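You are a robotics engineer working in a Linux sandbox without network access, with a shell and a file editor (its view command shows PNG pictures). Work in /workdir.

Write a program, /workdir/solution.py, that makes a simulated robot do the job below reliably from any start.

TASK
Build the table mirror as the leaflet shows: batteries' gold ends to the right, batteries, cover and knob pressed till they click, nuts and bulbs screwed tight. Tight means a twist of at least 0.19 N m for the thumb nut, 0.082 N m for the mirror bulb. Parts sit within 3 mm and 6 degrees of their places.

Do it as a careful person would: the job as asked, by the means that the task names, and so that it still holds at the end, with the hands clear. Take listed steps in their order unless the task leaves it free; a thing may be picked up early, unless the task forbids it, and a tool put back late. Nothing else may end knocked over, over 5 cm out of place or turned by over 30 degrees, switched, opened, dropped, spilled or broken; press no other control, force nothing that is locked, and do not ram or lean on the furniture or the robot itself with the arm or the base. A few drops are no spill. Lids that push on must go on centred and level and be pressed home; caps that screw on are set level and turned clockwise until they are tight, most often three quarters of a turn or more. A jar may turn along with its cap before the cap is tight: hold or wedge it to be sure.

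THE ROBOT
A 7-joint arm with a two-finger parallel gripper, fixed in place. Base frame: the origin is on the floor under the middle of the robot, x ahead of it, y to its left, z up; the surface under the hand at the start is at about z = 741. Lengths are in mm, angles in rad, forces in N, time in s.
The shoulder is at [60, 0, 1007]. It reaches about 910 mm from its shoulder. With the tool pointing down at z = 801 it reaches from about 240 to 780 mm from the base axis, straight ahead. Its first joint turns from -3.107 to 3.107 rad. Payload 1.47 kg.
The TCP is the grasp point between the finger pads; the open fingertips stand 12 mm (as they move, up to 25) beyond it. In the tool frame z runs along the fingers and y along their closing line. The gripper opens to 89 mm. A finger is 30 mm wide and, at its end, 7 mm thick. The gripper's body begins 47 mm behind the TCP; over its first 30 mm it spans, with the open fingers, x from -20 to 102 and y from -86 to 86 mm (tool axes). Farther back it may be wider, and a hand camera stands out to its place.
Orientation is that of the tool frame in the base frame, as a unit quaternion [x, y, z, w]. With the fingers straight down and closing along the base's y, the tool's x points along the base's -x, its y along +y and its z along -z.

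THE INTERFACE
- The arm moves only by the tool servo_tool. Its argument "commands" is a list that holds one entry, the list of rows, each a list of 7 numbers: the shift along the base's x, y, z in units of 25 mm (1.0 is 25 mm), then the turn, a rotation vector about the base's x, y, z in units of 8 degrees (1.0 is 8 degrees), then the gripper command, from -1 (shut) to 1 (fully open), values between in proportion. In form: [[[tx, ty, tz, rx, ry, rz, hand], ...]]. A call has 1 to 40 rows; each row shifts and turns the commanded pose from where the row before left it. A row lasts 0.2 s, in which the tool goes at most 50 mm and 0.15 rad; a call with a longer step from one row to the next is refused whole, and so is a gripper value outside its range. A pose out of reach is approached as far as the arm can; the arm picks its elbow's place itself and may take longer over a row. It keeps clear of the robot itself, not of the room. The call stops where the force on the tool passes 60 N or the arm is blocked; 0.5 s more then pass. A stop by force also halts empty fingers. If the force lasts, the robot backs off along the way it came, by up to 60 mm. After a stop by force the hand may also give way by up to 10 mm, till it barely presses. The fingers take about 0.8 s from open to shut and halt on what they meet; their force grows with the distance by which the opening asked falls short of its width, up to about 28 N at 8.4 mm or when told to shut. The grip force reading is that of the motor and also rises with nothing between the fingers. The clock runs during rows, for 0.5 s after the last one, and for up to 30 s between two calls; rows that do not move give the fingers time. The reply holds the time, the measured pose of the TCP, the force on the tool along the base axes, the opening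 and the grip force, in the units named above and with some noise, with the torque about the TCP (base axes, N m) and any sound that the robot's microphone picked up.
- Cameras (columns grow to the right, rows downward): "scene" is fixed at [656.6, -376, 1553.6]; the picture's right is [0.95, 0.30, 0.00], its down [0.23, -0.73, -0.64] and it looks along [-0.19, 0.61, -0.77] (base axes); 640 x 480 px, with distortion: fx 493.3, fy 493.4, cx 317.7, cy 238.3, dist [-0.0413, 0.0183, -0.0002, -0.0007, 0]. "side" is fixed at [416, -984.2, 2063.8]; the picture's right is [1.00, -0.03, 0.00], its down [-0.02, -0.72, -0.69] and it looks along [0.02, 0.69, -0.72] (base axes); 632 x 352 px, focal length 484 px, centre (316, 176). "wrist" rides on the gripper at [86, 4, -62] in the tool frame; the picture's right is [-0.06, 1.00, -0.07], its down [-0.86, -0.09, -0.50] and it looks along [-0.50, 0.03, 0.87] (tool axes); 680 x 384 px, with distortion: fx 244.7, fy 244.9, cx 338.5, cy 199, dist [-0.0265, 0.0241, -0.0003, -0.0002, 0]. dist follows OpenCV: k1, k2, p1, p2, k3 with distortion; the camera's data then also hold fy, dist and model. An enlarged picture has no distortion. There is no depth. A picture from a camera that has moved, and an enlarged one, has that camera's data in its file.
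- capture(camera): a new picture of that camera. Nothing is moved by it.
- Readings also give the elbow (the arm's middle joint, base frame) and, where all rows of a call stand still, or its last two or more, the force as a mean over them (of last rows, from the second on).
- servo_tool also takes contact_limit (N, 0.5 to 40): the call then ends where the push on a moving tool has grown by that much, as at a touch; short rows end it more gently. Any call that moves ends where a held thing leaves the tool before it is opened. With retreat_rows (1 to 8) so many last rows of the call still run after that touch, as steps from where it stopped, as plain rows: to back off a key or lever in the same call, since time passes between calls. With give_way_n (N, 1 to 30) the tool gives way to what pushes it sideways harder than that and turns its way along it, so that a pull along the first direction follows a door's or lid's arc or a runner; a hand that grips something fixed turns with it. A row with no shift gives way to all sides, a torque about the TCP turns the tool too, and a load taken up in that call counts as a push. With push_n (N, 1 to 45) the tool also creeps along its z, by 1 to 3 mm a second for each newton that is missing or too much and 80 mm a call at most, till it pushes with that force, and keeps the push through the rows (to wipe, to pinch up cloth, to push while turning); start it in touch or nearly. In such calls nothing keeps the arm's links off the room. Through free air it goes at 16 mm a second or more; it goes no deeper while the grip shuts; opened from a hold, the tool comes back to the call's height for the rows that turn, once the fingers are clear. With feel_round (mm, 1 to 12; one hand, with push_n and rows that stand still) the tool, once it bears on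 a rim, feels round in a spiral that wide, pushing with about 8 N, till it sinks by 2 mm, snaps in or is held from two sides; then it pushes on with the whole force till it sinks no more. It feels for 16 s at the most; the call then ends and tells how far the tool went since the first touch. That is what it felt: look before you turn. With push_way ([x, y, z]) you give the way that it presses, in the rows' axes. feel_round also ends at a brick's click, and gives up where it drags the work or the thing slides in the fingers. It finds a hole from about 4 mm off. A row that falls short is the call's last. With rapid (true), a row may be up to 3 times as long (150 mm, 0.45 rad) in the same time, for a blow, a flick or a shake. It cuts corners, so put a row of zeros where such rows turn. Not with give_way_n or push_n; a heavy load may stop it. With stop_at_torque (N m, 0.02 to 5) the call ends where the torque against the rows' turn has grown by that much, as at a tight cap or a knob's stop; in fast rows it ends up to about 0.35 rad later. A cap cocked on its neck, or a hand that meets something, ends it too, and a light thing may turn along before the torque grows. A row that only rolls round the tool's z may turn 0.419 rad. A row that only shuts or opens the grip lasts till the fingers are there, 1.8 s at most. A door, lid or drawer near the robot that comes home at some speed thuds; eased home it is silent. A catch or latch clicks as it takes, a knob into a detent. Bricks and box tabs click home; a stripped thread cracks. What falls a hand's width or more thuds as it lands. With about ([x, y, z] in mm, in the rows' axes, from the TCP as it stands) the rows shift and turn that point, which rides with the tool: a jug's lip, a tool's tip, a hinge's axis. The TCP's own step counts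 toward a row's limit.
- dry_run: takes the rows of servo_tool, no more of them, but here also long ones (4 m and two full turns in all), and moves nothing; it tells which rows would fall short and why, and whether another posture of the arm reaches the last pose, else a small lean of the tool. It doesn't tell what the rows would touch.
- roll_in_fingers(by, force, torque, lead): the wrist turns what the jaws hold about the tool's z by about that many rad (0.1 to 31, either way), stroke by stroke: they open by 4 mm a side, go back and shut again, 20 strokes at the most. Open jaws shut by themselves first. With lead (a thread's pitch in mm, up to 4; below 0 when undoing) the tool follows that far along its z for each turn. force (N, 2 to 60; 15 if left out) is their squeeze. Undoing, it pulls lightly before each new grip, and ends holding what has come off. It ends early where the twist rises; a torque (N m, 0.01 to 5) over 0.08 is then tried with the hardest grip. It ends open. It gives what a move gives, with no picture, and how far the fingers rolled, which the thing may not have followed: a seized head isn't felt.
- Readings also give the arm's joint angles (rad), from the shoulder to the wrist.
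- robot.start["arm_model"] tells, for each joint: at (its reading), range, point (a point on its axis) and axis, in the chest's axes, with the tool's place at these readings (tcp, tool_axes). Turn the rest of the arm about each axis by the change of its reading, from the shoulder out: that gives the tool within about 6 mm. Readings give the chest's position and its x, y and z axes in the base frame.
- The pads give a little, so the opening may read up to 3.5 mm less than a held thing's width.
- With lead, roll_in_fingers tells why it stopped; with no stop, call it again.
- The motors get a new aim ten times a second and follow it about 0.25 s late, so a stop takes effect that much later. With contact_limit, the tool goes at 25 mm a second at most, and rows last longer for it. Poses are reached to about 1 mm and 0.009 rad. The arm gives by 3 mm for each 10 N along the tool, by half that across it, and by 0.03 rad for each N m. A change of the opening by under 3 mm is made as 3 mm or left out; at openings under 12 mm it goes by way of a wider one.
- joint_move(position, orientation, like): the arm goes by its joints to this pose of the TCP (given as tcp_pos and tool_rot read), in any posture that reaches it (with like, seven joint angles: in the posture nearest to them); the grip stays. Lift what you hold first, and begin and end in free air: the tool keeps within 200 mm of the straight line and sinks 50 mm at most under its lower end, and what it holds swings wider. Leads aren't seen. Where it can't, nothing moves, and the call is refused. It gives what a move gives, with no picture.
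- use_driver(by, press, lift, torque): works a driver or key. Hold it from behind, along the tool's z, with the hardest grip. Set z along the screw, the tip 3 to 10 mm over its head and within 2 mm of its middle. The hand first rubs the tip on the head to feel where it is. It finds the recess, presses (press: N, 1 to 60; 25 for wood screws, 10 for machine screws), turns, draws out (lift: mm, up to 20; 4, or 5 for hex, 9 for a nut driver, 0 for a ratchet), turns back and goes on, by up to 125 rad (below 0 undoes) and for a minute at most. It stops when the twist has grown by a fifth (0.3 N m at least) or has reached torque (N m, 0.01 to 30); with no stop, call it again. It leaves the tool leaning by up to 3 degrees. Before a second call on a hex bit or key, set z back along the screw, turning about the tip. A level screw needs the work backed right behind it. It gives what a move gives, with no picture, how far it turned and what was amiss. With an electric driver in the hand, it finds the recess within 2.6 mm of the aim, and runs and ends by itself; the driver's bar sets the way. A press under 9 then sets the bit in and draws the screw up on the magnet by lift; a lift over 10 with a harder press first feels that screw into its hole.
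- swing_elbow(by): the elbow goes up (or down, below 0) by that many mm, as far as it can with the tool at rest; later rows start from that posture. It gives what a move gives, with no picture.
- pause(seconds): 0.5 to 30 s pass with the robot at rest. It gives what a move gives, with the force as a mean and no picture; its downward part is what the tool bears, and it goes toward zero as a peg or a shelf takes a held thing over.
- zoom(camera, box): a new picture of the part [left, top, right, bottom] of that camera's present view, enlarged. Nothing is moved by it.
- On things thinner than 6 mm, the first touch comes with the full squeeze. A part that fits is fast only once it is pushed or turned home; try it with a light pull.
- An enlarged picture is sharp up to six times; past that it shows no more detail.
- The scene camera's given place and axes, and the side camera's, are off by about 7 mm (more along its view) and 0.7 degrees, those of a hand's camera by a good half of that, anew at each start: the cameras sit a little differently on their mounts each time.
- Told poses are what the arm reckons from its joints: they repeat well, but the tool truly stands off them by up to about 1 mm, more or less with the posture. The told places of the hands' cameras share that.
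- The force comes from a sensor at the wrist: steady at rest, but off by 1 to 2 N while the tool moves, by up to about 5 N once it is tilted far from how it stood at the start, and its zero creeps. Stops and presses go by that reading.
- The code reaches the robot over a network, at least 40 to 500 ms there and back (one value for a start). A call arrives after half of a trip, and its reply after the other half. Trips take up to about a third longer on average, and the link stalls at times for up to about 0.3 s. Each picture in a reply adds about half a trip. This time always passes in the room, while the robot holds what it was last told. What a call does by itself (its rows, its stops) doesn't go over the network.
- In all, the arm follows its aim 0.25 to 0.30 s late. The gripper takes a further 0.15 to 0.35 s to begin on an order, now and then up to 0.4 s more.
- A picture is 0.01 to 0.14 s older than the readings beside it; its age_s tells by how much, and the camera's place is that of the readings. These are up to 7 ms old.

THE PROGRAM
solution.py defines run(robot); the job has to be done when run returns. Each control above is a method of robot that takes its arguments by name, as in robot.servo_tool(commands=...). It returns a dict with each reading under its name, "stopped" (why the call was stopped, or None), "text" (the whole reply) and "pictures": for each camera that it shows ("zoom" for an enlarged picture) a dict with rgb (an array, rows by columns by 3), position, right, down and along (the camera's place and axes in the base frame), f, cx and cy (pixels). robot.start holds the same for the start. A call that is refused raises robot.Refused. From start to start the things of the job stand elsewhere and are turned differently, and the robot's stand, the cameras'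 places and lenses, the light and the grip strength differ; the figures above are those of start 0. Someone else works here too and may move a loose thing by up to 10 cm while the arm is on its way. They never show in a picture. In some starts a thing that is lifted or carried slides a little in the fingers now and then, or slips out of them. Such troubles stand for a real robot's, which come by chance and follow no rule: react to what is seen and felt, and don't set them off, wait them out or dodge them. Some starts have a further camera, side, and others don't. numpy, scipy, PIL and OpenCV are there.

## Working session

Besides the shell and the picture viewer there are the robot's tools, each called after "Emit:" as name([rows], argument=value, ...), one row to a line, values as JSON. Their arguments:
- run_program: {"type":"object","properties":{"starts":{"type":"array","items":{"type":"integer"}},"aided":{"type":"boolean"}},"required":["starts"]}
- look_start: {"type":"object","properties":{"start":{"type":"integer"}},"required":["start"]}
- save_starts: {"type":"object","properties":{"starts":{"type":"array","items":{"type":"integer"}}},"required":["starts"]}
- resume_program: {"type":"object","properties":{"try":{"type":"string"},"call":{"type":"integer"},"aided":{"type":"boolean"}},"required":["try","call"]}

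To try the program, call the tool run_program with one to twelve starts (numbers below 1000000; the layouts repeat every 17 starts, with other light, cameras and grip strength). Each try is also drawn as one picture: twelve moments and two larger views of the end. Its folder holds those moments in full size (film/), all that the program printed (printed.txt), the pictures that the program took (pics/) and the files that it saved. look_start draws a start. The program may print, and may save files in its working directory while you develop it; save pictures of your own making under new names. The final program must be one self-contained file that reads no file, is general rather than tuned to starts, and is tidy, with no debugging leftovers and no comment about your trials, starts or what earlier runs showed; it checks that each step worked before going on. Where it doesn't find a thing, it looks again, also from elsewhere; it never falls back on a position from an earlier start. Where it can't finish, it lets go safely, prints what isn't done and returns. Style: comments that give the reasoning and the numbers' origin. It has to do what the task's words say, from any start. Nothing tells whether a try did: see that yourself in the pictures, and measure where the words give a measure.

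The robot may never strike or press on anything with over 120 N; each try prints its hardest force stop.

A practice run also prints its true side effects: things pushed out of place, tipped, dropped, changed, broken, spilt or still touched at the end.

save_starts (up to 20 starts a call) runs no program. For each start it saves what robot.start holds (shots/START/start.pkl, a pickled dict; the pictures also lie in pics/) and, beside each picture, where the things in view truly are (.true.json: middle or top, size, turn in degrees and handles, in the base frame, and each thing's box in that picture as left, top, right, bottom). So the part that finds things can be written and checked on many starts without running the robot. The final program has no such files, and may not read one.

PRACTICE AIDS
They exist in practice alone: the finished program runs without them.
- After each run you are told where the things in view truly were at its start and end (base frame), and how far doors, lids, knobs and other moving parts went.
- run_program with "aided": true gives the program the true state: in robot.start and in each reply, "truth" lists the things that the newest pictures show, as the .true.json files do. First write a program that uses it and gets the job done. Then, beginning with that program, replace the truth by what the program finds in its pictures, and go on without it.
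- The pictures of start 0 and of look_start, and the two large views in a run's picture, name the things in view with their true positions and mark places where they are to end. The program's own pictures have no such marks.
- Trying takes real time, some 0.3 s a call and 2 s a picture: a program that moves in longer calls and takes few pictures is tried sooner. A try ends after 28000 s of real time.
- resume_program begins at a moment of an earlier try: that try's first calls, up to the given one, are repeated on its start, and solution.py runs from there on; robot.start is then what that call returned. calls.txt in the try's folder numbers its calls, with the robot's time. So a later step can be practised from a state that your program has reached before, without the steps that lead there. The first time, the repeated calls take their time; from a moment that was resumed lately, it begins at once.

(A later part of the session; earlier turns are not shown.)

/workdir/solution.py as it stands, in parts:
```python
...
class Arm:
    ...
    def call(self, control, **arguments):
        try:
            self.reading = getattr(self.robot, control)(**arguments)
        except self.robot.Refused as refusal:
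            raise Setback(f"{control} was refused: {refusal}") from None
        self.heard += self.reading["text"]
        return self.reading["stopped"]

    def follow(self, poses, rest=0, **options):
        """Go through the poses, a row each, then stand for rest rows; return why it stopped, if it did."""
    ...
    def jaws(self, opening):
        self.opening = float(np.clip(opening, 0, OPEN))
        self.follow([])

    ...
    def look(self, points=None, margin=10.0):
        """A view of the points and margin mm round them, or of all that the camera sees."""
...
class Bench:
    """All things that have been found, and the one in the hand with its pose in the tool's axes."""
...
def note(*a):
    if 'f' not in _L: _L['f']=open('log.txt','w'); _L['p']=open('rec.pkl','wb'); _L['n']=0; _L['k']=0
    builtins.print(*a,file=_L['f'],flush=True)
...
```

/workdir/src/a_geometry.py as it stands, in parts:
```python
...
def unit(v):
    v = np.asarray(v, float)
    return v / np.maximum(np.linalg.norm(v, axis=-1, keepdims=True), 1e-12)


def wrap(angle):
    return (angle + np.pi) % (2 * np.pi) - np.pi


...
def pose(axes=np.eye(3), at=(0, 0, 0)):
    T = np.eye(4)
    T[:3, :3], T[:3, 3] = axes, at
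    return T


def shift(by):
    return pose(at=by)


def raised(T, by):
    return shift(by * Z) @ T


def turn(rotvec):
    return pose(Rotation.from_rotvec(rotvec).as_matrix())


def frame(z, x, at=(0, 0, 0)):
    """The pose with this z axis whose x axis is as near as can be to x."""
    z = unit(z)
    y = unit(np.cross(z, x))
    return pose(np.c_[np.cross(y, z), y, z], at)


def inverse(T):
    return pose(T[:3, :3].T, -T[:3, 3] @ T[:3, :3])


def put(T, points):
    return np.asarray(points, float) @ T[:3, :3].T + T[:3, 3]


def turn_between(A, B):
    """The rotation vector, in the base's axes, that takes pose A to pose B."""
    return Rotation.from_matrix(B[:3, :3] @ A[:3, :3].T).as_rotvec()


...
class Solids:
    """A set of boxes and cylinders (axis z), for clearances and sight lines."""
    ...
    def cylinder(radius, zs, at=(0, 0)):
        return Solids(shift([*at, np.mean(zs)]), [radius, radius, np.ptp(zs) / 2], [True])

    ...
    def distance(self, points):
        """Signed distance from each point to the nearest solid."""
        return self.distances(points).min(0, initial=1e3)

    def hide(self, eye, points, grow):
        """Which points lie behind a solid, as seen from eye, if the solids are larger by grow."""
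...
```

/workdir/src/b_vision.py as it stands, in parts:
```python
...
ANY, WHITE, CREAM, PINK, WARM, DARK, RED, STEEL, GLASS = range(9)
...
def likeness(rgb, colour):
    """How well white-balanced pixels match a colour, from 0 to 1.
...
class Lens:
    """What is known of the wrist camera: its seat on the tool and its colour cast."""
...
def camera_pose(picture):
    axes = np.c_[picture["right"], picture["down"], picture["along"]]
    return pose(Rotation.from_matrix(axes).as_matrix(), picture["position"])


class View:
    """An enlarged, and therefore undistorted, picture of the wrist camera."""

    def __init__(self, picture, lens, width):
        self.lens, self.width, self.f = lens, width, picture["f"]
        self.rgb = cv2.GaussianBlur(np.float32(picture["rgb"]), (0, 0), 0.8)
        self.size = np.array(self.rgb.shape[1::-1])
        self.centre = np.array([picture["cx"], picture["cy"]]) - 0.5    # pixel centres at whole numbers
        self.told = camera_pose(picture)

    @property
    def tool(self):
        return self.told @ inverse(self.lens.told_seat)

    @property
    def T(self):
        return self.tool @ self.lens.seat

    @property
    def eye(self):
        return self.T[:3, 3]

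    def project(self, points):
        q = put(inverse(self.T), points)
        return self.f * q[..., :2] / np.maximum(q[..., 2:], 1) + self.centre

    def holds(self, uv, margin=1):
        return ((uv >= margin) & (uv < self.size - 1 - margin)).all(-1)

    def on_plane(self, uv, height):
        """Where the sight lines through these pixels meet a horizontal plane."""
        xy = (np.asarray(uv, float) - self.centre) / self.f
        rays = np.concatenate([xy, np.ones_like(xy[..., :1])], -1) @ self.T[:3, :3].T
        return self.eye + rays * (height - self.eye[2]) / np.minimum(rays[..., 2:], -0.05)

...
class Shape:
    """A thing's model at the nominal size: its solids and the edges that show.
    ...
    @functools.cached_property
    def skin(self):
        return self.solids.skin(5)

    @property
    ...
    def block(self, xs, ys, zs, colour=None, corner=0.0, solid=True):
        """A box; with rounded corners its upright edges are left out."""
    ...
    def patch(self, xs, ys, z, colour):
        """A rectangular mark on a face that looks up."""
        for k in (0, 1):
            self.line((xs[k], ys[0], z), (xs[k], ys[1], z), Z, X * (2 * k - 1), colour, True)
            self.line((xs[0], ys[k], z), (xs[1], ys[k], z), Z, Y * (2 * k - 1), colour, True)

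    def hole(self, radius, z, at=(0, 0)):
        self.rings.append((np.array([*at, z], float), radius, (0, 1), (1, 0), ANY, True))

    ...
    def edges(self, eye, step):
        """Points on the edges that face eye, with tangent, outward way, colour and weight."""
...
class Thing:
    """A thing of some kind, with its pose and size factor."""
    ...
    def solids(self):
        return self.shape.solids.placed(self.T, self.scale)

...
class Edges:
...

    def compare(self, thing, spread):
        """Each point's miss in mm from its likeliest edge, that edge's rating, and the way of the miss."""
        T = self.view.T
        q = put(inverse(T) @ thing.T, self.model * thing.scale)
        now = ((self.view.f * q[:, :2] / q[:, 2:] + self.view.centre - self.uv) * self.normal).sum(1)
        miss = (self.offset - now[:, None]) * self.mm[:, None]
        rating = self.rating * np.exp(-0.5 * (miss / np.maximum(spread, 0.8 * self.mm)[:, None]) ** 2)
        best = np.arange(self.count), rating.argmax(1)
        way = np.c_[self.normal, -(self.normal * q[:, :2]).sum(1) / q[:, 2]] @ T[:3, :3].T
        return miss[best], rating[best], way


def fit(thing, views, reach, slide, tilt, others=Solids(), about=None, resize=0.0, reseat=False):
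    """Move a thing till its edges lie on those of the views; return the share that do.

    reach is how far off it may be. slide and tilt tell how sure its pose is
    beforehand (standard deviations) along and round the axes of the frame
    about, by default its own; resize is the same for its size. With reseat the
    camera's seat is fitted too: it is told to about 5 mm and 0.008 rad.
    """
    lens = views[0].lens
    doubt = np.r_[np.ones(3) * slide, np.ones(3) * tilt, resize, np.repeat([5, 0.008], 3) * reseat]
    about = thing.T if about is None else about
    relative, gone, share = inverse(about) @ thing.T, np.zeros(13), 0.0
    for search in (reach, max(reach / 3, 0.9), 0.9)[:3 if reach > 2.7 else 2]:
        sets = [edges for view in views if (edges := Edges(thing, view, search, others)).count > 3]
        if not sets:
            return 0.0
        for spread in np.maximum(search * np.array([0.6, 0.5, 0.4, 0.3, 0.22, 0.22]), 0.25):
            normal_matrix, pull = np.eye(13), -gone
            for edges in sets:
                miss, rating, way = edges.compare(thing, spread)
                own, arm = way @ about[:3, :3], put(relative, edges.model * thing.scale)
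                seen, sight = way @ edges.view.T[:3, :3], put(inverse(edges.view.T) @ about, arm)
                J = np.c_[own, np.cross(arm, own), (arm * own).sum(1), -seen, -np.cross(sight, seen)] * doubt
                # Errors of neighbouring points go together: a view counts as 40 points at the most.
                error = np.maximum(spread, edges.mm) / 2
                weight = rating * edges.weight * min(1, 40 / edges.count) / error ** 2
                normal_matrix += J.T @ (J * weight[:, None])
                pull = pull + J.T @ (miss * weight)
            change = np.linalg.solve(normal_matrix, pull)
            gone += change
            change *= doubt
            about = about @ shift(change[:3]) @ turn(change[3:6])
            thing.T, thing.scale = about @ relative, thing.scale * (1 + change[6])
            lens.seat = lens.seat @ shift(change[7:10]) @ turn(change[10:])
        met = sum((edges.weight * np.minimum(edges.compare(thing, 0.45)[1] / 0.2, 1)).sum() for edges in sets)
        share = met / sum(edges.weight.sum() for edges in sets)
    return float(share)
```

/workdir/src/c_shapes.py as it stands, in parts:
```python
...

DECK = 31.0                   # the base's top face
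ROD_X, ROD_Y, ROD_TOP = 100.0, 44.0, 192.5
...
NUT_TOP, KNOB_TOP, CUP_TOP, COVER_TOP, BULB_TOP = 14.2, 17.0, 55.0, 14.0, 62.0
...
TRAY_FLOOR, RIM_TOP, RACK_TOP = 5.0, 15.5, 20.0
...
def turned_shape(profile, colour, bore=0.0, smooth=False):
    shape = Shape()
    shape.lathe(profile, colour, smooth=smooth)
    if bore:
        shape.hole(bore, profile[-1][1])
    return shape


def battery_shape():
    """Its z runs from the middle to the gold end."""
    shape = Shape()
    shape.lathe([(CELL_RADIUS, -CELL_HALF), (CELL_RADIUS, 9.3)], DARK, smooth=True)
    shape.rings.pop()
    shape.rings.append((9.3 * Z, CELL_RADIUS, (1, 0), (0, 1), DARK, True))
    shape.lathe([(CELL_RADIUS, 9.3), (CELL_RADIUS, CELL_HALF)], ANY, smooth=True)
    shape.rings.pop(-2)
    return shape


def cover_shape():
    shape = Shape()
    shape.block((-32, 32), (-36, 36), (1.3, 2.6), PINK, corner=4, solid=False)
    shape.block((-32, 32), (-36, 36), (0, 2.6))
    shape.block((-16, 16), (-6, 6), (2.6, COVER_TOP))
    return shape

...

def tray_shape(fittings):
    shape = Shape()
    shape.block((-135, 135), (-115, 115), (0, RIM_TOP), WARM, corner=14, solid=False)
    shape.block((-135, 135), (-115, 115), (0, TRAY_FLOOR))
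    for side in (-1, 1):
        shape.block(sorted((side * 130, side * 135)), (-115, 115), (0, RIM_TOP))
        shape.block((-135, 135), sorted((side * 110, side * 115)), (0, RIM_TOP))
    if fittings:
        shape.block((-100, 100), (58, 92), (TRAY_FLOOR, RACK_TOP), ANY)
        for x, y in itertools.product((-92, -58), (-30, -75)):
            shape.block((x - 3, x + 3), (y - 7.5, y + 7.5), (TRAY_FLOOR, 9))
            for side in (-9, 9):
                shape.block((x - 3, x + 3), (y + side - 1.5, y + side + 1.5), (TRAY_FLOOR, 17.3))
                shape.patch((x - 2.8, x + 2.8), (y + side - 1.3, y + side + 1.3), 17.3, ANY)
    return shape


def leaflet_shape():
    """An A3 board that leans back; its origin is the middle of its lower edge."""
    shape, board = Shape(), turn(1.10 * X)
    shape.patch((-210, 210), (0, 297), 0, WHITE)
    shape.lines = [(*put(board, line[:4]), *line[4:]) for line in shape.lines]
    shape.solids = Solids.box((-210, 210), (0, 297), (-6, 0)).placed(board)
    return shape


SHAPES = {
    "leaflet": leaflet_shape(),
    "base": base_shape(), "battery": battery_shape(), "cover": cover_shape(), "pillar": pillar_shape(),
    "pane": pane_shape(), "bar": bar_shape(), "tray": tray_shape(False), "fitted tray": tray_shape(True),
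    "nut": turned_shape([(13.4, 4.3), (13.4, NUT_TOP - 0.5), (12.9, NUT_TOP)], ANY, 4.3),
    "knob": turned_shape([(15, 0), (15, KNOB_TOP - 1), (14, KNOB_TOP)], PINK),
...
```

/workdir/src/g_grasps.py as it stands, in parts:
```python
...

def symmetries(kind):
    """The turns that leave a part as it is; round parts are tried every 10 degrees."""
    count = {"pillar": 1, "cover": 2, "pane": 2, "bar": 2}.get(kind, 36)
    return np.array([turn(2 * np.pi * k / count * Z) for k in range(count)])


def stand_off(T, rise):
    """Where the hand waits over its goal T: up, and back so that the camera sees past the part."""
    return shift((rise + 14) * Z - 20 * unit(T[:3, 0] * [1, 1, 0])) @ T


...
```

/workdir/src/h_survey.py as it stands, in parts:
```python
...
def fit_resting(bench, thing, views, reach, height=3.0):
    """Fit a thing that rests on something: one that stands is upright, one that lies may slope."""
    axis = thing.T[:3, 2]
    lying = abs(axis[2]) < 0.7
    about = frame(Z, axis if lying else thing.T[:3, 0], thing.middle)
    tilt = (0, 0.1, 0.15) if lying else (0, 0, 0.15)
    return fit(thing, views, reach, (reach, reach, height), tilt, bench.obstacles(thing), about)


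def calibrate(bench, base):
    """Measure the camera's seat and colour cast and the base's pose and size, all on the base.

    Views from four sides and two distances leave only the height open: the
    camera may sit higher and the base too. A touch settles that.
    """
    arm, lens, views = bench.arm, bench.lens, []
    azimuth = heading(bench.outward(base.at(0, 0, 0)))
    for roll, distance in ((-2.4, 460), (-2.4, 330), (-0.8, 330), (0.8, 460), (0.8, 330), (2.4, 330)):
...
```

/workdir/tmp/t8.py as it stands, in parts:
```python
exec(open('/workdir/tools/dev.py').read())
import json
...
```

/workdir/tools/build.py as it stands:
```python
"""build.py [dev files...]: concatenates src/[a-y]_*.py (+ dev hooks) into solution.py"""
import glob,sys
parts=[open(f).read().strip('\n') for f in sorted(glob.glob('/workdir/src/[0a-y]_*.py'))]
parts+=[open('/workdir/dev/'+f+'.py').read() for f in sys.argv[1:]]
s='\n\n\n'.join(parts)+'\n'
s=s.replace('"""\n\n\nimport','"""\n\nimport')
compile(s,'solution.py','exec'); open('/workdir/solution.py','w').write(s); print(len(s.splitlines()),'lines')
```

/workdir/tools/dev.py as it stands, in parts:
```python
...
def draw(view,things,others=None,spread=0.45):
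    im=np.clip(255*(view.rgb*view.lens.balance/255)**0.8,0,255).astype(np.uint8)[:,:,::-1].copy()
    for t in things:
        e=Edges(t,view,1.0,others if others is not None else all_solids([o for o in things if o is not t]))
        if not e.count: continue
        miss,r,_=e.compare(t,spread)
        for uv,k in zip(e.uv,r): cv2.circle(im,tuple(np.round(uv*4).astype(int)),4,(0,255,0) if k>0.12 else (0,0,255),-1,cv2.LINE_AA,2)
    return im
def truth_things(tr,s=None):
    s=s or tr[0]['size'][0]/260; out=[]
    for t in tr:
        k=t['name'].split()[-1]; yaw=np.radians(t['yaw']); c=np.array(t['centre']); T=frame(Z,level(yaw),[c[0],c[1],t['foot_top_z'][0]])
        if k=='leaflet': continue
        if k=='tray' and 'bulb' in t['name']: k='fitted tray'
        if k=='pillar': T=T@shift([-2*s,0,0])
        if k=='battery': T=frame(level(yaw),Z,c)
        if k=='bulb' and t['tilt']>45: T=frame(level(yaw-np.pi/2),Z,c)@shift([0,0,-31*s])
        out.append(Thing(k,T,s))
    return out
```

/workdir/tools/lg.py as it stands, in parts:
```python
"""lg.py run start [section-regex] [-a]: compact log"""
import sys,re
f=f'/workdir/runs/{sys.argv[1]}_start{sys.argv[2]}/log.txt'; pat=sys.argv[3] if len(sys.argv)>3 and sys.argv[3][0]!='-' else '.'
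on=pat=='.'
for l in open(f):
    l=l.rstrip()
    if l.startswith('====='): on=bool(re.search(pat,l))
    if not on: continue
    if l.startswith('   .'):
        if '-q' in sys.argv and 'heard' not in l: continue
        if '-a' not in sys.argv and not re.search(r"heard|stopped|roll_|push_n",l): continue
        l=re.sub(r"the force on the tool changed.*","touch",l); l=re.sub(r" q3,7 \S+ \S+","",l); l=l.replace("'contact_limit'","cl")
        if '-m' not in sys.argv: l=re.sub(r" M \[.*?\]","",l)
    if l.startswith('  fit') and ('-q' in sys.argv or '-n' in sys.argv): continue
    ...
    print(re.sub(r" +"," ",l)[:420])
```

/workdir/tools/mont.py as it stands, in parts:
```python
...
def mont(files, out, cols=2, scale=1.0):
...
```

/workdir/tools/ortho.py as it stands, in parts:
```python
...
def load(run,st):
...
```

```bash
cd /workdir
python3 - <<'EOF'
import re
p='/workdir/src/b_vision.py'; s=open(p).read()
s=s.replace('''    def compare(self, thing, spread):
        """Each point's miss in mm from its likeliest edge, that edge's rating, and the way of the miss."""''','''    def compare(self, thing, spread, swell=0.0):
        """Each point's miss in mm from its likeliest edge, that edge's rating, and the way of the miss."""''')
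s=s.replace("miss = (self.offset - now[:, None]) * self.mm[:, None]\n","miss = (self.offset - now[:, None]) * self.mm[:, None] - swell\n")
s=s.replace('''camera's seat is fitted too: it is told to about 5 mm and 0.008 rad.
''','''camera's seat is fitted too: it is told to about 5 mm and 0.008 rad. Blur and
    rounded corners swell or shrink all outlines by about 0.15 mm; that is fitted
    as well, or it would be taken for a change of distance.
''')
s=s.replace("np.repeat([5, 0.008], 3) * reseat]","np.repeat([5, 0.008], 3) * reseat, 0.15]").replace("np.zeros(13)","np.zeros(14)").replace("np.eye(13)","np.eye(14)")
s=s.replace("edges.compare(thing, spread)\n","edges.compare(thing, spread, gone[13] * doubt[13])\n")
s=s.replace("J = np.c_[own, np.cross(arm, own), (arm * own).sum(1), -seen, -np.cross(sight, seen)] * doubt","J = doubt * np.c_[own, np.cross(arm, own), (arm * own).sum(1), -seen, -np.cross(sight, seen),\n                                  np.ones(edges.count)]")
s=s.replace("turn(change[10:])","turn(change[10:13])")
s=s.replace("share = met / sum(edges.weight.sum() for edges in sets)","share = met / (sum(edges.weight.sum() for edges in sets) + 3)    # a few points alone prove nothing")
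open(p,'w').write(s)
p='/workdir/src/c_shapes.py'; s=open(p).read()
a=s.index('def tray_shape'); b=s.index('def leaflet_shape')
s=s[:a]+'''def tray_shape():
    shape = Shape()
    shape.block((-135, 135), (-115, 115), (0, RIM_TOP), WARM, corner=14, solid=False)
    shape.block((-135, 135), (-115, 115), (0, TRAY_FLOOR))
    for side in (-1, 1):
        shape.block(sorted((side * 130, side * 135)), (-115, 115), (0, RIM_TOP))
        shape.block((-135, 135), sorted((side * 110, side * 115)), (0, RIM_TOP))
    return shape


def rack_shape():
    """The bulb rack and the battery cradles of one of the trays, in that tray's axes."""
    shape = Shape()
    shape.block((-100, 100), (58, 92), (TRAY_FLOOR, RACK_TOP), ANY)
    for x in (-75, 0, 75):
        shape.hole(7, RACK_TOP, (x, 75))
    for x, y in itertools.product((-92, -58), (-30, -75)):
        shape.block((x - 3, x + 3), (y - 7.5, y + 7.5), (TRAY_FLOOR, 9))
        for side in (-9, 9):
            shape.block((x - 3, x + 3), (y + side - 1.5, y + side + 1.5), (TRAY_FLOOR, 17.3))
            shape.patch((x - 2.8, x + 2.8), (y + side - 1.3, y + side + 1.3), 17.3, ANY)
    return shape


'''+s[b:]
s=s.replace('"tray": tray_shape(False), "fitted tray": tray_shape(True)','"tray": tray_shape(), "rack": rack_shape()')
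s=s.replace('''ANY, smooth=True)


def fingertip''','''ANY, smooth=True)
SHAPES["nut"].solids += Solids.cylinder(9, (0, 4.3))


def symmetries(kind):
    """The turns that leave a thing as it is; round ones are tried every 10 degrees."""
    count = {"pillar": 1, "base": 1, "leaflet": 1, "cover": 2, "pane": 2, "bar": 2, "tray": 2}.get(kind, 36)
    return np.array([turn(2 * np.pi * k / count * Z) for k in range(count)])


def fingertip''')
open(p,'w').write(s)
p='/workdir/src/g_grasps.py'; s=open(p).read()
a=s.index('def symmetries'); b=s.index('def stand_off'); s=s[:a]+s[b:]
open(p,'w').write(s)
p='/workdir/src/h_survey.py'; s=open(p).read()
a=s.index('SEEN ='); b=s.index('def calibrate'); s=s[:a]+s[b:]
open(p,'w').write(s)
p='/workdir/tools/dev.py'; s=open(p).read()
s=s.replace("        if k=='tray' and 'bulb' in t['name']: k='fitted tray'\n","        if k=='tray' and 'bulb' in t['name']: out.append(Thing('rack',T,s))\n")
open(p,'w').write(s)
EOF
cat > src/e_finding.py <<'EOF'
# ---------------------------------------------------------------------------
# Finding things: colours give guesses, and the fit of the edges tells which are right.
# ---------------------------------------------------------------------------

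SEEN = 0.6                    # a thing that is there shows about 0.8 of its edges, a wrong guess about 0.4
LYING = turn(np.pi / 2 * Y)
FACES = {"battery": [LYING], "bulb": [np.eye(4), LYING], "cup": [np.eye(4), LYING],
         "pillar": [np.eye(4)] + [LYING @ turn(k * np.pi / 2 * Z) for k in range(4)]}
# Brass looks like the trays' wood, so these two are known by their dark insides.
SIGNS = {"nut": turned_shape([(4.3, NUT_TOP - 2), (4.3, NUT_TOP)], DARK),
         "cup": turned_shape([(16.8, CUP_TOP - 2), (16.8, CUP_TOP)], DARK)}


def rests(kind, scale):
    """The poses in which a thing can rest on the plane z = 0, with its middle over the origin."""
    shape = SHAPES[kind]
    return [shift(-scale * np.r_[put(T, shape.middle)[:2], put(T, shape.skin)[:, 2].min()]) @ T
            for T in FACES.get(kind, [np.eye(4)])]


def fit_resting(bench, thing, views, reach, height=3.0, resize=0.0):
    """Fit a thing that rests on something: one that stands is upright, one that lies may slope."""
    about = frame(Z, thing.T[:3, 2 if thing.lying else 0], thing.middle)
    tilt = (0, 0.1, 0.15) if thing.lying else (0, 0, 0.15)
    return fit(thing, views, reach, (reach, reach, height), tilt, bench.obstacles(thing), about, resize)


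class ColourMap:
    """How well each place of a square over the table has a colour, in the mean of the views and at the least."""

    def __init__(self, views, colour, centre, cells, cell):
        self.views, self.matches, self.layers = views, [], {}
        ticks = np.arange(-cells, cells + 1) * cell
        self.grid = centre * [1, 1, 0] + ticks[:, None, None] * X + ticks[None, :, None] * Y
        for view in views:
            uv = np.stack(np.meshgrid(*[np.linspace(0, n - 1, n // 8) for n in view.size]), -1)
            hand = view.hand().hide(view.eye, view.on_plane(uv, centre[2]).reshape(-1, 3), 2).reshape(uv.shape[:2])
            match = np.float32(likeness(view.rgb * view.lens.balance, colour))
            self.matches.append(np.where(cv2.resize(np.float32(hand), view.size) > 0, np.nan, match))

    def at(self, height):
        if height not in self.layers:
            seen = np.array([cv2.remap(match, np.float32(view.project(self.grid + height * Z)), None, cv2.INTER_LINEAR,
                                       borderValue=np.nan) for view, match in zip(self.views, self.matches)])
            self.layers[height] = (np.nansum(seen, 0) / np.float32(np.isfinite(seen).sum(0) + 0.2),
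                                   np.nan_to_num(np.fmin.reduce(seen), nan=0.5))
        return self.layers[height]


def guesses(bench, kind, views, centre, radius, cell, floors):
    """Poses, the likeliest first, where the kind's colour fills its outline in all views and ends there in some."""
    shape, scale, found, colours = SIGNS.get(kind, SHAPES[kind]), bench.scale, [], None
    inner, border = int(radius / cell), int(SHAPES[kind].radius * scale / cell) + 3
    for face, rest in enumerate(rests(kind, scale)):
        rows = shape.edges(put(inverse(rest), 3000 * Z) / scale, shape.radius / 6)
        colour = np.bincount(rows[rows[:, 9] != ANY, 9].astype(int)).argmax()
        rows = rows[rows[:, 9] == colour]
        colours = colours or ColourMap(views, colour, centre, inner + border, cell)
        points, outward = put(rest, rows[:, :3] * scale), cell * unit(rows[:, 6:9] @ rest[:3, :3].T * [1, 1, 0])
        span = 2 * np.pi / (len(symmetries(kind)) if rest[2, 2] > 0.5 else 1)
        for yaw, floor in itertools.product(np.arange(0, span, 2 * cell / np.hypot(*points.T[:2]).max()), floors):
            score = np.zeros((2 * inner + 1,) * 2, np.float32)
            for outside, probes in enumerate((points - outward, points + 1.3 * outward)):
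                for i, j, k in np.rint(put(raised(turn(yaw * Z), floor * scale), probes) / cell).astype(int):
                    layer = colours.at(bench.table + k * cell)[outside][border + i:, border + j:]
                    score += (1 - 2 * outside) / len(points) * layer[:len(score), :len(score)]
            for i, j in np.argwhere((score > 0.15) & (score == cv2.dilate(score, np.ones((9, 9))))):
                place = colours.grid[border + i, border + j] + (bench.table + floor * scale) * Z
                found.append((score[i, j], face, yaw, place, rest))
    kept = []
    for _, face, yaw, place, rest in sorted(found, key=lambda guess: -guess[0]):
        if all(face != f or abs(wrap(yaw - a)) > 1.2 or np.hypot(*(place - p)[:2]) > 6 * cell for f, a, p in kept):
            kept.append((face, yaw, place))
            yield Thing(kind, shift(place) @ turn(yaw * Z) @ rest, scale)


def find(bench, kind, count, views, centre, radius, resize=0.0):
    """Add up to count things of this kind, within radius of centre, to the bench; return them."""
    # Parts may lie on the table, a tray, its ribs, the rack, one another or the base.
    cell, floors, height = (2, (1, 6, 12, 19, DECK), 3) if kind in KIT else (8, (0,), 0.5)
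    tried = itertools.islice(guesses(bench, kind, views, centre, radius, cell, floors), 4 + 7 * count)
    rated = [(fit_resting(bench, thing, views, 2.5 * cell, height, resize), thing) for thing in tried]
    found = []
    for share, thing in sorted(rated, key=lambda pair: -pair[0]):
        new = all(other.solids().distance([thing.middle])[0] > 0 and np.linalg.norm(other.middle - thing.middle) > 5 * cell
                  for other in bench.things)
        if share > SEEN and new and len(found) < count:
            found.append(thing)
            bench.things.append(thing)
    return found
EOF
python3 - <<'EOF'
p='/workdir/src/b_vision.py'; s=open(p).read()
s=s.replace('''    def skin(self):
        return put(self.T, self.shape.skin * self.scale)
''','''    @property
    def lying(self):
        return abs(self.T[2, 2]) < 0.7

    def skin(self):
        return put(self.T, self.shape.skin * self.scale)
''')
open(p,'w').write(s)
p='/workdir/src/c_shapes.py'; s=open(p).read()
s=s.replace('''DECK = 31.0  ''','''KIT = {"pane": 1, "pillar": 2, "bar": 1, "cup": 1, "bulb": 3, "cover": 1, "knob": 1, "battery": 2, "nut": 2}
DECK = 31.0  ''')
open(p,'w').write(s)
EOF
cat > tmp/t9.py <<'EOF'
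exec(open('/workdir/tools/dev.py').read())
import json
# base search on the (undistorted) start pictures of the wrist camera
class B0:
    def obstacles(s,*a): return Solids()
for st in sorted(map(int,os.listdir('shots'))):
    S=pickle.load(open(f'shots/{st}/start.pkl','rb')); p=dict(S['pictures']['wrist']); tr=json.load(open(f'shots/{st}/pics/000_scene.true.json'))['things']
    K=np.array([[p['f'],0,p['cx']],[0,p['f'],p['cy']],[0,0,1]]); p['rgb']=cv2.undistort(p['rgb'],K,np.array(p['dist']))
    tool=pose(Rotation.from_quat(S['tool_rot']).as_matrix(),S['tcp_pos']); v=View(p,Lens(inverse(tool)@camera_pose(p)),88.8)
    base=truth_things(tr[:1])[0]; sp=np.array([[base.at(x,y,DECK) for x in(-50,60) for y in (-50,-15,20,55)]]); uv=v.project(sp); ok=v.holds(uv)&~v.hand().hide(v.eye,sp[0],3)
    w=np.median(v.colours(uv)[ok],0); l=np.log(w+6)
    B=B0(); B.things=[]; B.scale=1.0; B.table=741.; t=time.time()
    f=find(B,'base',1,[v],np.r_[tool[:2,3],741],500,resize=0.04)
    print(st,'white',w.round(),'ab %.2f %.2f'%(l[0]-l[1],l[1]-l[2]),ok.sum(),'%.1fs'%(time.time()-t),[(x.T[:3,3]-base.T[:3,3]).round() for x in f],['%.0f s%.3f sh%.2f'%(np.degrees(turn_between(base.T,x.T)[2]),x.scale/base.scale,fit_resting(B,x,[v],1.5)) for x in f])
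EOF
python3 tmp/t9.py 2>&1 | tail -30
```

```text
0 white [208. 208. 209.] ab 0.00 -0.01 8 0.2s [] []
1 white [200. 192. 196.] ab 0.04 -0.02 8 0.1s [] []
2 white [230. 210. 203.] ab 0.09 0.03 3 0.1s [] []
3 white [197. 191. 194.] ab 0.03 -0.01 8 0.1s [] []
4 white [195. 179. 165.] ab 0.08 0.08 8 0.1s [] []
5 white [219. 217. 206.] ab 0.01 0.05 1 0.1s [] []
6 white [228. 203. 201.] ab 0.11 0.01 7 0.1s [] []
7 white [236. 225. 219.] ab 0.04 0.03 8 0.1s [] []
8 white [205. 209. 207.] ab -0.02 0.01 8 0.4s [] []
9 white [236. 221. 225.] ab 0.06 -0.02 8 0.1s [] []
10 white [224. 222. 203.] ab 0.01 0.09 8 0.1s [] []
11 white [255. 249. 245.] ab 0.02 0.02 8 0.1s [] []
12 white [221. 208. 220.] ab 0.05 -0.05 8 0.1s [] []
13 white [224. 215. 223.] ab 0.04 -0.03 8 0.1s [] []
14 white [221. 224. 213.] ab -0.01 0.05 8 0.1s [] []
15 white [202. 195. 196.] ab 0.04 -0.00 8 0.1s [] []
16 white [213. 219. 205.] ab -0.03 0.06 8 0.1s [] []
17 white [221. 228. 216.] ab -0.03 0.05 8 0.1s [] []
18 white [170. 170. 168.] ab 0.00 0.01 8 0.1s [] []
19 white [201. 190. 202.] ab 0.05 -0.06 8 0.1s [] []
31 white [223. 209. 198.] ab 0.07 0.05 8 0.1s [] []
33 white [224. 197. 191.] ab 0.13 0.03 8 0.1s [] []
48 white [240. 221. 227.] ab 0.08 -0.02 8 0.1s [] []
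50 white [246. 214. 205.] ab 0.13 0.04 7 0.1s [] []
65 white [255. 255. 238.] ab 0.00 0.07 8 0.1s [] []
67 white [198. 193. 202.] ab 0.02 -0.04 8 0.1s [] []
84 white [207. 204. 206.] ab 0.01 -0.01 8 0.1s [] []
```

```bash
cd /workdir && cat > tmp/t9.py <<'EOF'
exec(open('/workdir/tools/dev.py').read())
import json
class B0:
    def obstacles(s,*a): return Solids()
ims=[]
for st in map(int,sys.argv[1:]):
    S=pickle.load(open(f'shots/{st}/start.pkl','rb')); p=dict(S['pictures']['wrist']); tr=json.load(open(f'shots/{st}/pics/000_scene.true.json'))['things']
    K=np.array([[p['f'],0,p['cx']],[0,p['f'],p['cy']],[0,0,1]]); p['rgb']=cv2.undistort(p['rgb'],K,np.array(p['dist']))
    tool=pose(Rotation.from_quat(S['tool_rot']).as_matrix(),S['tcp_pos']); v=View(p,Lens(inverse(tool)@camera_pose(p)),88.8)
    base=truth_things(tr[:1])[0]
    B=B0(); B.things=[]; B.scale=1.0; B.table=741.; t=time.time()
    G=list(itertools.islice(guesses(B,'base',[v],np.r_[tool[:2,3],741],500,8,(0,)),3)); o=[]
    for x in G:
        a=(x.T[:3,3]-base.T[:3,3]).round(); sh=fit_resting(B,x,[v],20,0.5,0.04)
        o+=[a,(x.T[:3,3]-base.T[:3,3]).round(),'%.0f s%.3f sh%.2f'%(np.degrees(turn_between(base.T,x.T)[2]),x.scale/base.scale,sh)]
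    print(st,*o); ims.append(draw(v,G[:1]))
mont(ims[:4],'tmp/a.png',2,0.9)
EOF
python3 tmp/t9.py 0 3 8 17
```

```text
0 [-62.  42.   0.] [-64.  46.   0.] -43 s1.058 sh0.24 [ 194. -118.    0.] [ 193. -117.   -0.] 40 s1.050 sh0.25
3
8 [-118.  112.   -8.] [-118.  109.   -8.] -125 s1.026 sh0.27 [-102.   64.   -8.] [-103.   69.   -8.] -102 s1.011 sh0.22 [-62.  16.  -8.] [-51.  21.  -8.] 68 s1.029 sh0.21
17 [  39. -242.    0.] [  48. -247.   -0.] 133 s1.044 sh0.18
```

```bash
cd /workdir && sed -i 's/colour = np.bincount(rows\[rows\[:, 9\] != ANY, 9\].astype(int)).argmax()/colour = rows[rows[:, 9] != ANY, 9][0]/' src/e_finding.py && python3 tmp/t9.py 0 3 8 17 6 33 10 14
```

```text
0 [ 10. -14.   0.] [-1.  0. -0.] -180 s0.983 sh0.42 [-6. 10.  0.] [-1.  1. -0.] 0 s0.982 sh0.86 [ 242. -486.    0.] [ 247. -486.    0.] 19 s1.067 sh0.22
3 [-1.  1. -1.] [ 2.  1. -1.] -180 s1.018 sh0.45 [-1.  1. -1.] [ 1.  1. -1.] 0 s1.018 sh0.88 [ 175. -199.   -1.] [ 189. -196.   -1.] 18 s0.929 sh0.35
8 [ 2. -0. -8.] [ 9. -2. -8.] -180 s1.006 sh0.41 [ 2. -0. -8.] [ 6. -1. -8.] -0 s1.011 sh0.76 [-102.   48.   -8.] [-97.  48.  -8.] 177 s1.016 sh0.25
17 [-1. -2.  0.] [ 2.  2. -0.] 0 s0.984 sh0.77 [ -1. -10.   0.] [ 3.  2. -0.] -180 s0.985 sh0.42 [271. 166.   0.] [265. 167.  -0.] 103 s1.040 sh0.31
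6 [ 85. -21.   5.] [94. -6.  5.] -90 s0.970 sh0.22 [ 85. -29.   5.] [ 92. -12.   5.] 90 s0.930 sh0.23 [  61. -213.    5.] [  68. -212.    5.] -172 s0.925 sh0.25
33 [ -5. -16.  -5.] [-4. -9. -5.] -180 s1.022 sh0.35 [-53. -72.  -5.] [-48. -71.  -5.] 1 s1.025 sh0.28 [ 3. -0. -5.] [ 4.  2. -5.] 0 s1.019 sh0.81
10 [-10.   3.  10.] [-5.  3. 10.] -179 s0.981 sh0.40 [-10.   3.  10.] [-5.  3. 10.] 1 s0.981 sh0.74 [ -34. -109.   10.] [ -31. -107.   10.] 179 s0.981 sh0.33
14 [ 4. -6. -1.] [ 5.  0. -1.] -0 s0.995 sh0.80 [ 4. -6. -1.] [ 5.  0. -1.] 180 s0.996 sh0.44 [188. 186.  -1.] [185. 185.  -1.] 77 s1.071 sh0.33
```

```bash
cd /workdir && tail -4 runs/008_start10/calls.txt; cat > dev/exp2.py <<'EOF'
def run(robot):
    try: run2(robot)
    except Exception: note(traceback.format_exc()); print('exception')
def run2(robot):
    note('start'); B=Bench(robot); arm=B.arm; arm.opening=arm.width
    for i in range(6):
        arm.look(put(arm.tool,[0,0,15]),25)
        arm.call('roll_in_fingers',by=3.14,force=20,torque=0.24,lead=1.25); arm.aim=arm.tool; arm.opening=arm.width
        if abs(arm.reading.get('fingers rolled',3.14)-3.14)>0.05: break
    arm.look(put(arm.tool,[0,0,15]),25); note(list(arm.reading))
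    arm.jaws(0); arm.follow([],rest=2); m0=arm.reading['ft_torque'][2]
    for i in range(14):
        arm.follow([arm.aim@turn(0.01*Z)],rest=2)
        if abs(arm.reading['ft_torque'][2]-m0)>0.6: break
    arm.jaws(40); arm.jaws(0); arm.follow([],rest=2)
    arm.follow([arm.aim@turn(0.01*k*Z) for k in range(1,30)],stop_at_torque=0.22)
    arm.follow([],rest=2)
    arm.jaws(40)
EOF
python3 tools/build.py log exp2; python3 -m pyflakes solution.py 2>&1 | head -3
```

```text
314 422.5 s zoom
315 423.8 s servo_tool
316 424.9 s servo_tool
317 453.7 s roll_in_fingers
1297 lines
python3.13: No module named pyflakes
```

Emit:
resume_program(try="008_start10", call=317)

```text
start 10: the program ran to its end; ended at 574 s after 36 calls; force stops 0; side effects: the hand isn't clear of mirror base; mirror bar was dropped, not set down; picture: runs/012_start10/film.png
truly, at the start (base frame, mm): table mirror base middle [500.0, -73.0, 824.0], turned -103.0 degrees; grooved pillar middle [425.0, 293.0, 799.0], turned -83.0 degrees; grooved pillar middle [407.0, 209.0, 799.0], turned -91.0 degrees; mirror pane middle [486.0, 261.0, 796.0], turned 93.0 degrees; light bar middle [355.0, 250.0, 757.0], turned 84.0 degrees; brush cup middle [375.0, -474.0, 762.0], turned -104.0 degrees; battery middle [390.0, -296.0, 742.0], turned -7.0 degrees; battery middle [337.0, -300.0, 746.0], turned 95.0 degrees; battery cover middle [361.0, -381.0, 742.0], turned 167.0 degrees; thumb nut middle [419.0, -267.0, 742.0], turned -160.0 degrees; thumb nut middle [442.0, -356.0, 742.0], turned 80.0 degrees; mirror bulb middle [483.0, -287.0, 768.0], turned -131.0 degrees; mirror bulb middle [526.0, -360.0, 776.0], turned -97.0 degrees; mirror bulb middle [535.0, -460.0, 776.0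], turned -112.0 degrees; dimmer knob middle [433.0, -449.0, 744.0], turned -84.0 degrees; table mirror leaflet middle [782.0, -225.0, 863.0], turned -108.0 degrees
truly, at the end (base frame, mm): table mirror base middle [505.0, -75.0, 824.0], turned -104.0 degrees; grooved pillar middle [570.0, 6.0, 824.0], turned -103.0 degrees; grooved pillar middle [530.0, -140.0, 824.0], turned 78.0 degrees; mirror pane middle [681.0, -11.0, 733.0], turned 71.0 degrees; light bar middle [357.0, 250.0, 757.0], turned 84.0 degrees; brush cup middle [375.0, -474.0, 762.0], turned -104.0 degrees; battery cover middle [480.0, -69.0, 768.0], turned -104.0 degrees; thumb nut middle [733.0, -48.0, 747.0], turned -20.0 degrees; thumb nut middle [442.0, -356.0, 742.0], turned 80.0 degrees; mirror bulb middle [483.0, -287.0, 768.0], turned -131.0 degrees; mirror bulb middle [526.0, -360.0, 776.0], turned -97.0 degrees; mirror bulb middle [535.0, -460.0, 776.0], turned -112.0 degrees; dimmer knob middle [433.0, -449.0, 744.0], turned -84.0 degrees; table mirror leaflet middle [784.0, -225.0, 863.0], turned -109.0 degrees; mirror frame tray middle [406.0, 257.0, 744.0], turned -87.0 degrees; bulb and battery tray middle [417.0, -367.0, 740.0], turned -85.0 degrees
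```

```bash
cd /workdir && python3 tools/lg.py 012 10 . -a -m | sed 's/err \[[^]]*\]//' | cut -c1-400 | head -42
```

```text
start
 . 456.2 roll_ {'by': 3.14, 'force': 20, 'torque': 0.24, 'lead': 1.25} [572.8 9.8 938.4]  F [-0.19 0.39 -0.21] M [-0.04 -0.03 0.01] w 14.0 0.0 fingers rolled: 3.142 | strokes: 2
 . 473.0 roll_ {'by': 3.14, 'force': 20, 'torque': 0.24, 'lead': 1.25} [567.8 7.1 938.3]  F [-0.4 0.22 -0.1] M [-0.03 -0.04 0.01] w 14.0 0.1 fingers rolled: 3.142 | strokes: 2
 . 489.8 roll_ {'by': 3.14, 'force': 20, 'torque': 0.24, 'lead': 1.25} [572 8 938.2]  F [-0.75 0.63 -0.1] M [-0.03 -0.04 0.01] w 14.0 0.0 fingers rolled: 3.142 | strokes: 2
 . 506.9 roll_ {'by': 3.14, 'force': 20, 'torque': 0.24, 'lead': 1.25} [570.3 8.4 937.7]  F [0.24 -0.24 -0.05] M [0.02 -0.03 0] w 14.0 0.1 fingers rolled: 3.142 | strokes: 2
 . 524.0 roll_ {'by': 3.14, 'force': 20, 'torque': 0.24, 'lead': 1.25} [570.9 8.6 937.6]  F [-0.18 -0.09 -0.25] M [-0.01 -0.04 0] w 14.0 0.0 fingers rolled: 3.142 | strokes: 2
 . 541.5 roll_ {'by': 3.14, 'force': 20, 'torque': 0.24, 'lead': 1.25} [570.2 8.3 937.2]  F [-0.28 0.21 -0.13] M [-0.04 -0.06 0] w 14.0 0.0 fingers rolled: 3.142 | strokes: 2
['stopped' 'text' 't' 'tcp_pos' 'tool_rot' 'ft_force' 'mean force' 'ft_torque' 'width' 'gripper_force' 'joint angles' 'elbow' 'chest position' 'chest axes' 'fingers rolled' 'strokes' 'pictures']
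 . 542.7 servo 1 [570.3 8.3 937.3]  F [-0.29 0.18 -0.16] M [-0.03 -0.06 0] w 7.1 28.3
 . 543.9 servo 3 [570.3 8.3 937.3]  F [-0.28 0.16 -0.16] M [-0.05 -0.08 0.04] w 7.1 27.9
 . 545.1 servo 3 [570.3 8.3 937.3]  F [-0.19 -0.01 -0.25] M [-0.03 -0.06 0.1] w 7.1 27.7
 . 546.3 servo 3 [570.3 8.3 937.3]  F [-0.13 -0.06 -0.22] M [0 -0.04 0.1] w 7.1 28.0
 . 547.5 servo 3 [570.3 8.3 937.3]  F [-0.28 -0.25 -0.16] M [0.02 -0.06 0.12] w 7.1 28.7
 . 548.7 servo 3 [570.3 8.3 937.3]  F [-0.24 0.01 -0.2] M [0 -0.05 -0.01] w 7.1 28.1
 . 549.9 servo 3 [570.3 8.3 937.3]  F [-0.33 -0.08 -0.07] M [0.01 -0.04 0.09] w 7.1 28.0
 . 551.1 servo 3 [570.3 8.3 937.3]  F [-0.29 -0.09 -0.08] M [0.02 -0.05 0.09] w 7.1 28.1
 . 552.2 servo 3 [570.3 8.3 937.3]  F [-0.18 0.04 -0.17] M [-0.03 -0.03 0.08] w 7.1 27.9
 . 553.4 servo 3 [570.3 8.3 937.3]  F [-0.27 0.08 -0.18] M [-0.01 -0.06 0.07] w 7.1 27.9
 . 554.6 servo 3 [570.3 8.4 937.3]  F [-0.2 0.12 -0.16] M [-0.02 -0.02 0.09] w 7.1 28.1
 . 555.8 servo 3 [570.3 8.4 937.3]  F [-0.09 0.19 -0.22] M [-0.02 -0.02 0.08] w 7.1 27.7
 . 557.0 servo 3 [570.3 8.4 937.3]  F [-0.04 0.22 -0.18] M [-0.02 -0.03 0.08] w 7.1 27.9
 . 558.2 servo 3 [570.3 8.4 937.3]  F [-0.14 0.08 -0.15] M [-0.02 -0.04 0.08] w 7.1 28.3
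 . 559.4 servo 3 [570.3 8.4 937.3]  F [-0.08 0.05 -0.11] M [-0.02 -0.01 0.08] w 7.1 27.8
 . 560.6 servo 3 [570.3 8.3 937.3]  F [-0.21 0.03 -0.29] M [-0.02 -0.04 0.08] w 7.1 28.3
 . 562.0 servo 1 [570.3 8.4 937.2]  F [-0.24 0.05 -0.32] M [-0.02 -0.05 0] w 40.0 0.0
 . 563.4 servo 1 [570.3 8.3 937.2]  F [-0.27 0.04 -0.33] M [-0.03 -0.06 0.01] w 7.1 27.8
 . 564.5 servo 3 [570.3 8.3 937.2]  F [-0.28 0.02 -0.33] M [-0.02 -0.07 0.01] w 7.1 27.4
 . 570.9 servo 29 {'stop_at_torque': 0.22} [570.2 8.4 937.2]  F [-0.2 0.2 -0.1] M [0.03 -0.04 0.01] w 7.1 27.7
 . 572.1 servo 3 [570.2 8.4 937.2]  F [-0.11 0.08 -0.17] M [0.04 -0.04 -0.01] w 7.1 27.9
 . 573.5 servo 1 [570.2 8.4 937.2]  F [-0.21 0.11 -0.19] M [-0.01 -0.04 0] w 40.0 0.1
```

```bash
cd /workdir && ls runs/012_start10/film; python3 - <<'EOF'
import cv2,sys
sys.path.insert(0,'tools')
im=cv2.imread('runs/008_start10/film.png'); print(im.shape)
EOF
python3 tools/lg.py 008 10 'pane|bar|nut' -a -n | sed 's/err \[[^]]*\]//' | cut -c1-140 | sed -n '17,70p'
```

```text
00_245s.png
01_258s.png
02_290s.png
03_307s.png
04_343s.png
05_362s.png
06_402s.png
07_424s.png
08_473s.png
09_507s.png
10_571s.png
11_574s.png
(1000, 1280, 3)
 . 358.1 servo 14 {cl: 5} [542.6 -83.7 1030.1]  F [-0.5 -0.1 -0.9] w 3.9 25.4
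 . 361.4 servo 14 {cl: 5} [543 -83.9 1011]  F [0 0.4 -0.7] w 3.9 25.5
 . 368.4 servo 32 {cl: 10} [543.2 -83.4 887.6]  F [-0.4 0.9 2.9] w 3.9 26.1
stopped at [-0.1 44.6 31.6]
 . 369.9 servo 1 [542.5 -83.7 885.9]  F [0 0.3 0.9] w 9.9 0.1
 . 372.3 servo 9 [542.6 -83.8 956.4]  F [0.1 0.3 0] w 9.9 0.1
 . 374.1 servo 1 [542.6 -83.8 956.2]  F [0.1 0.3 -0.1] w 60.5 0.0
 . 375.2 servo 3 [546.7 -64 970.6]  F [-0.1 0.3 -0.2] w 60.5 0.0
verify pane [-0.1 44.6 32]
===== bar
 . 376.6 servo 1 [546.6 -64.1 970.5]  F [-0.1 0.3 -0.1] w 70.4 0.0
 . 378.1 joint [446.8 326.7 967.1]  F [-0.2 -0.2 0] w 70.4 0.1
 . 379.9 joint [245.9 208.9 967.3]  F [-0.2 0.1 0.2] w 70.4 0.0
plan (0.05, 43.20, 37.20)
 . 381.5 servo 1 [245.9 209.1 967.5]  F [-0.1 0.1 0.1] w 50.4 0.0
 . 383.1 joint [357.3 269.3 813.3]  F [0 0.2 0.1] w 50.4 0.1
 . 384.7 servo 4 [354 249.2 804.5]  F [-0.2 0.1 -0.1] w 43.2 0.0
 . 387.1 servo 9 {cl: 4} [354.5 249.7 769.8]  F [-0.2 0.1 0] w 43.2 0.0
 . 388.5 servo 1 [354.3 249.6 769.7]  F [-0.2 0.1 0] w 31.3 28.2
 . 390.2 servo 6 [354.5 249.4 795.1]  F [-0.2 0 1.2] w 0.0 21.8 stopped in row 6: the held thing left the tool; the commanded pose is now th
SETBACK stopped in row 6: the held thing left the tool; the commanded pose is now the measured one
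 . 391.5 servo 1 [354.3 249.6 796.1]  F [-0.3 0.2 1.2] w 8.1 0.2
 . 393.5 servo 7 [354.5 249.5 865.4]  F [-0.5 0.2 -0.2] w 8.1 0.0
===== nut
 . 395.1 servo 1 [354.6 249.6 865.4]  F [-0.5 0.1 -0.1] w 70.4 0.1
 . 396.1 servo 1 [353.8 249.1 881.1]  F [-0.3 0.1 0.1] w 70.4 0.0
 . 399.5 joint [408.3 -185.9 880.4]  F [-0.1 0.1 0] w 70.4 0.1
 . 400.7 servo 3 [407.8 -185.1 830.7]  F [-0.2 0.2 0.1] w 70.4 0.0
 . 401.9 joint [344.3 -296.6 830]  F [-0.2 0.2 0.1] w 70.4 0.1
plan (0.19, 38.13, 32.13)
 . 403.9 servo 1 [344 -295.6 830.3]  F [0 0.2 0] w 50.4 0.0
 . 406.1 joint [418.1 -242.2 806.2]  F [-0.4 0.2 -0.3] w 50.4 0.0
 . 407.6 servo 4 [418.3 -262.3 798.1]  F [-0.4 0 -0.4] w 38.4 0.0
 . 410.0 servo 9 {cl: 4} [418.1 -262.6 762.9]  F [-0.3 0.3 0.3] w 38.4 0.1
 . 411.4 servo 1 [418.1 -262.6 763]  F [-0.2 0.3 0.3] w 25.5 27.7
 . 413.2 servo 6 [418.4 -263 787.4]  F [-0.4 0.1 -0.6] w 25.5 27.6
 . 415.4 servo 7 [418 -262.5 962.7]  F [-0.1 0.1 -0.8] w 25.5 27.8
 . 417.6 joint [540.2 5.1 962.6]  F [-0.1 0.1 -0.6] w 25.5 27.8
 . 418.6 servo 2 [540 4.9 959.5]  F [-0.3 0.2 -0.6] w 25.5 28.1
in hand 0.98 [-1.4 -0.2 0.9] [0 -0.5 -0.1]
 . 420.3 servo 4 [560.1 11.1 951.5]  F [-0.4 0.5 0] w 25.5 28.5
 . 422.5 servo 16 {cl: 5} [559.6 11.3 943.9]  F [0 0 -0.6] w 25.5 28.0 stopped in row 8: touch
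stopped at [-100 43.6 190.6]
 . 423.8 servo 3 [559.6 11.3 943.9]  F [0 0.1 -0.6] w 25.5 28.0
 . 424.9 servo 3 [559.6 11.2 942.7]  F [-0.1 0.2 -0.5] w 25.5 28.0
pushed [-99.9 43.6 189.3]
 . 453.7 roll_ {'by': 6.28, 'force': 20, 'torque': 0.24, 'lead': 1.25} [563.6 13.1 941.6]  F [-0.1 0.2 -0.1] w 38.9 0.0 fingers rolled: 6.28
Traceback (most recent call last):
 File "solution.py", line 1195, in run
 try: run2(robot)
 ~~~~^^^^^^^
 File "solution.py", line 1264, in run2
 arm.call('roll_in_fingers',by=6.28,force=20,torque={'nut':0.24,'bulb':0.11}[k],lead={'nut':1.25,'bulb':2}[k]); arm.lose_aim()
 ^^^^^^^^^^^^
```

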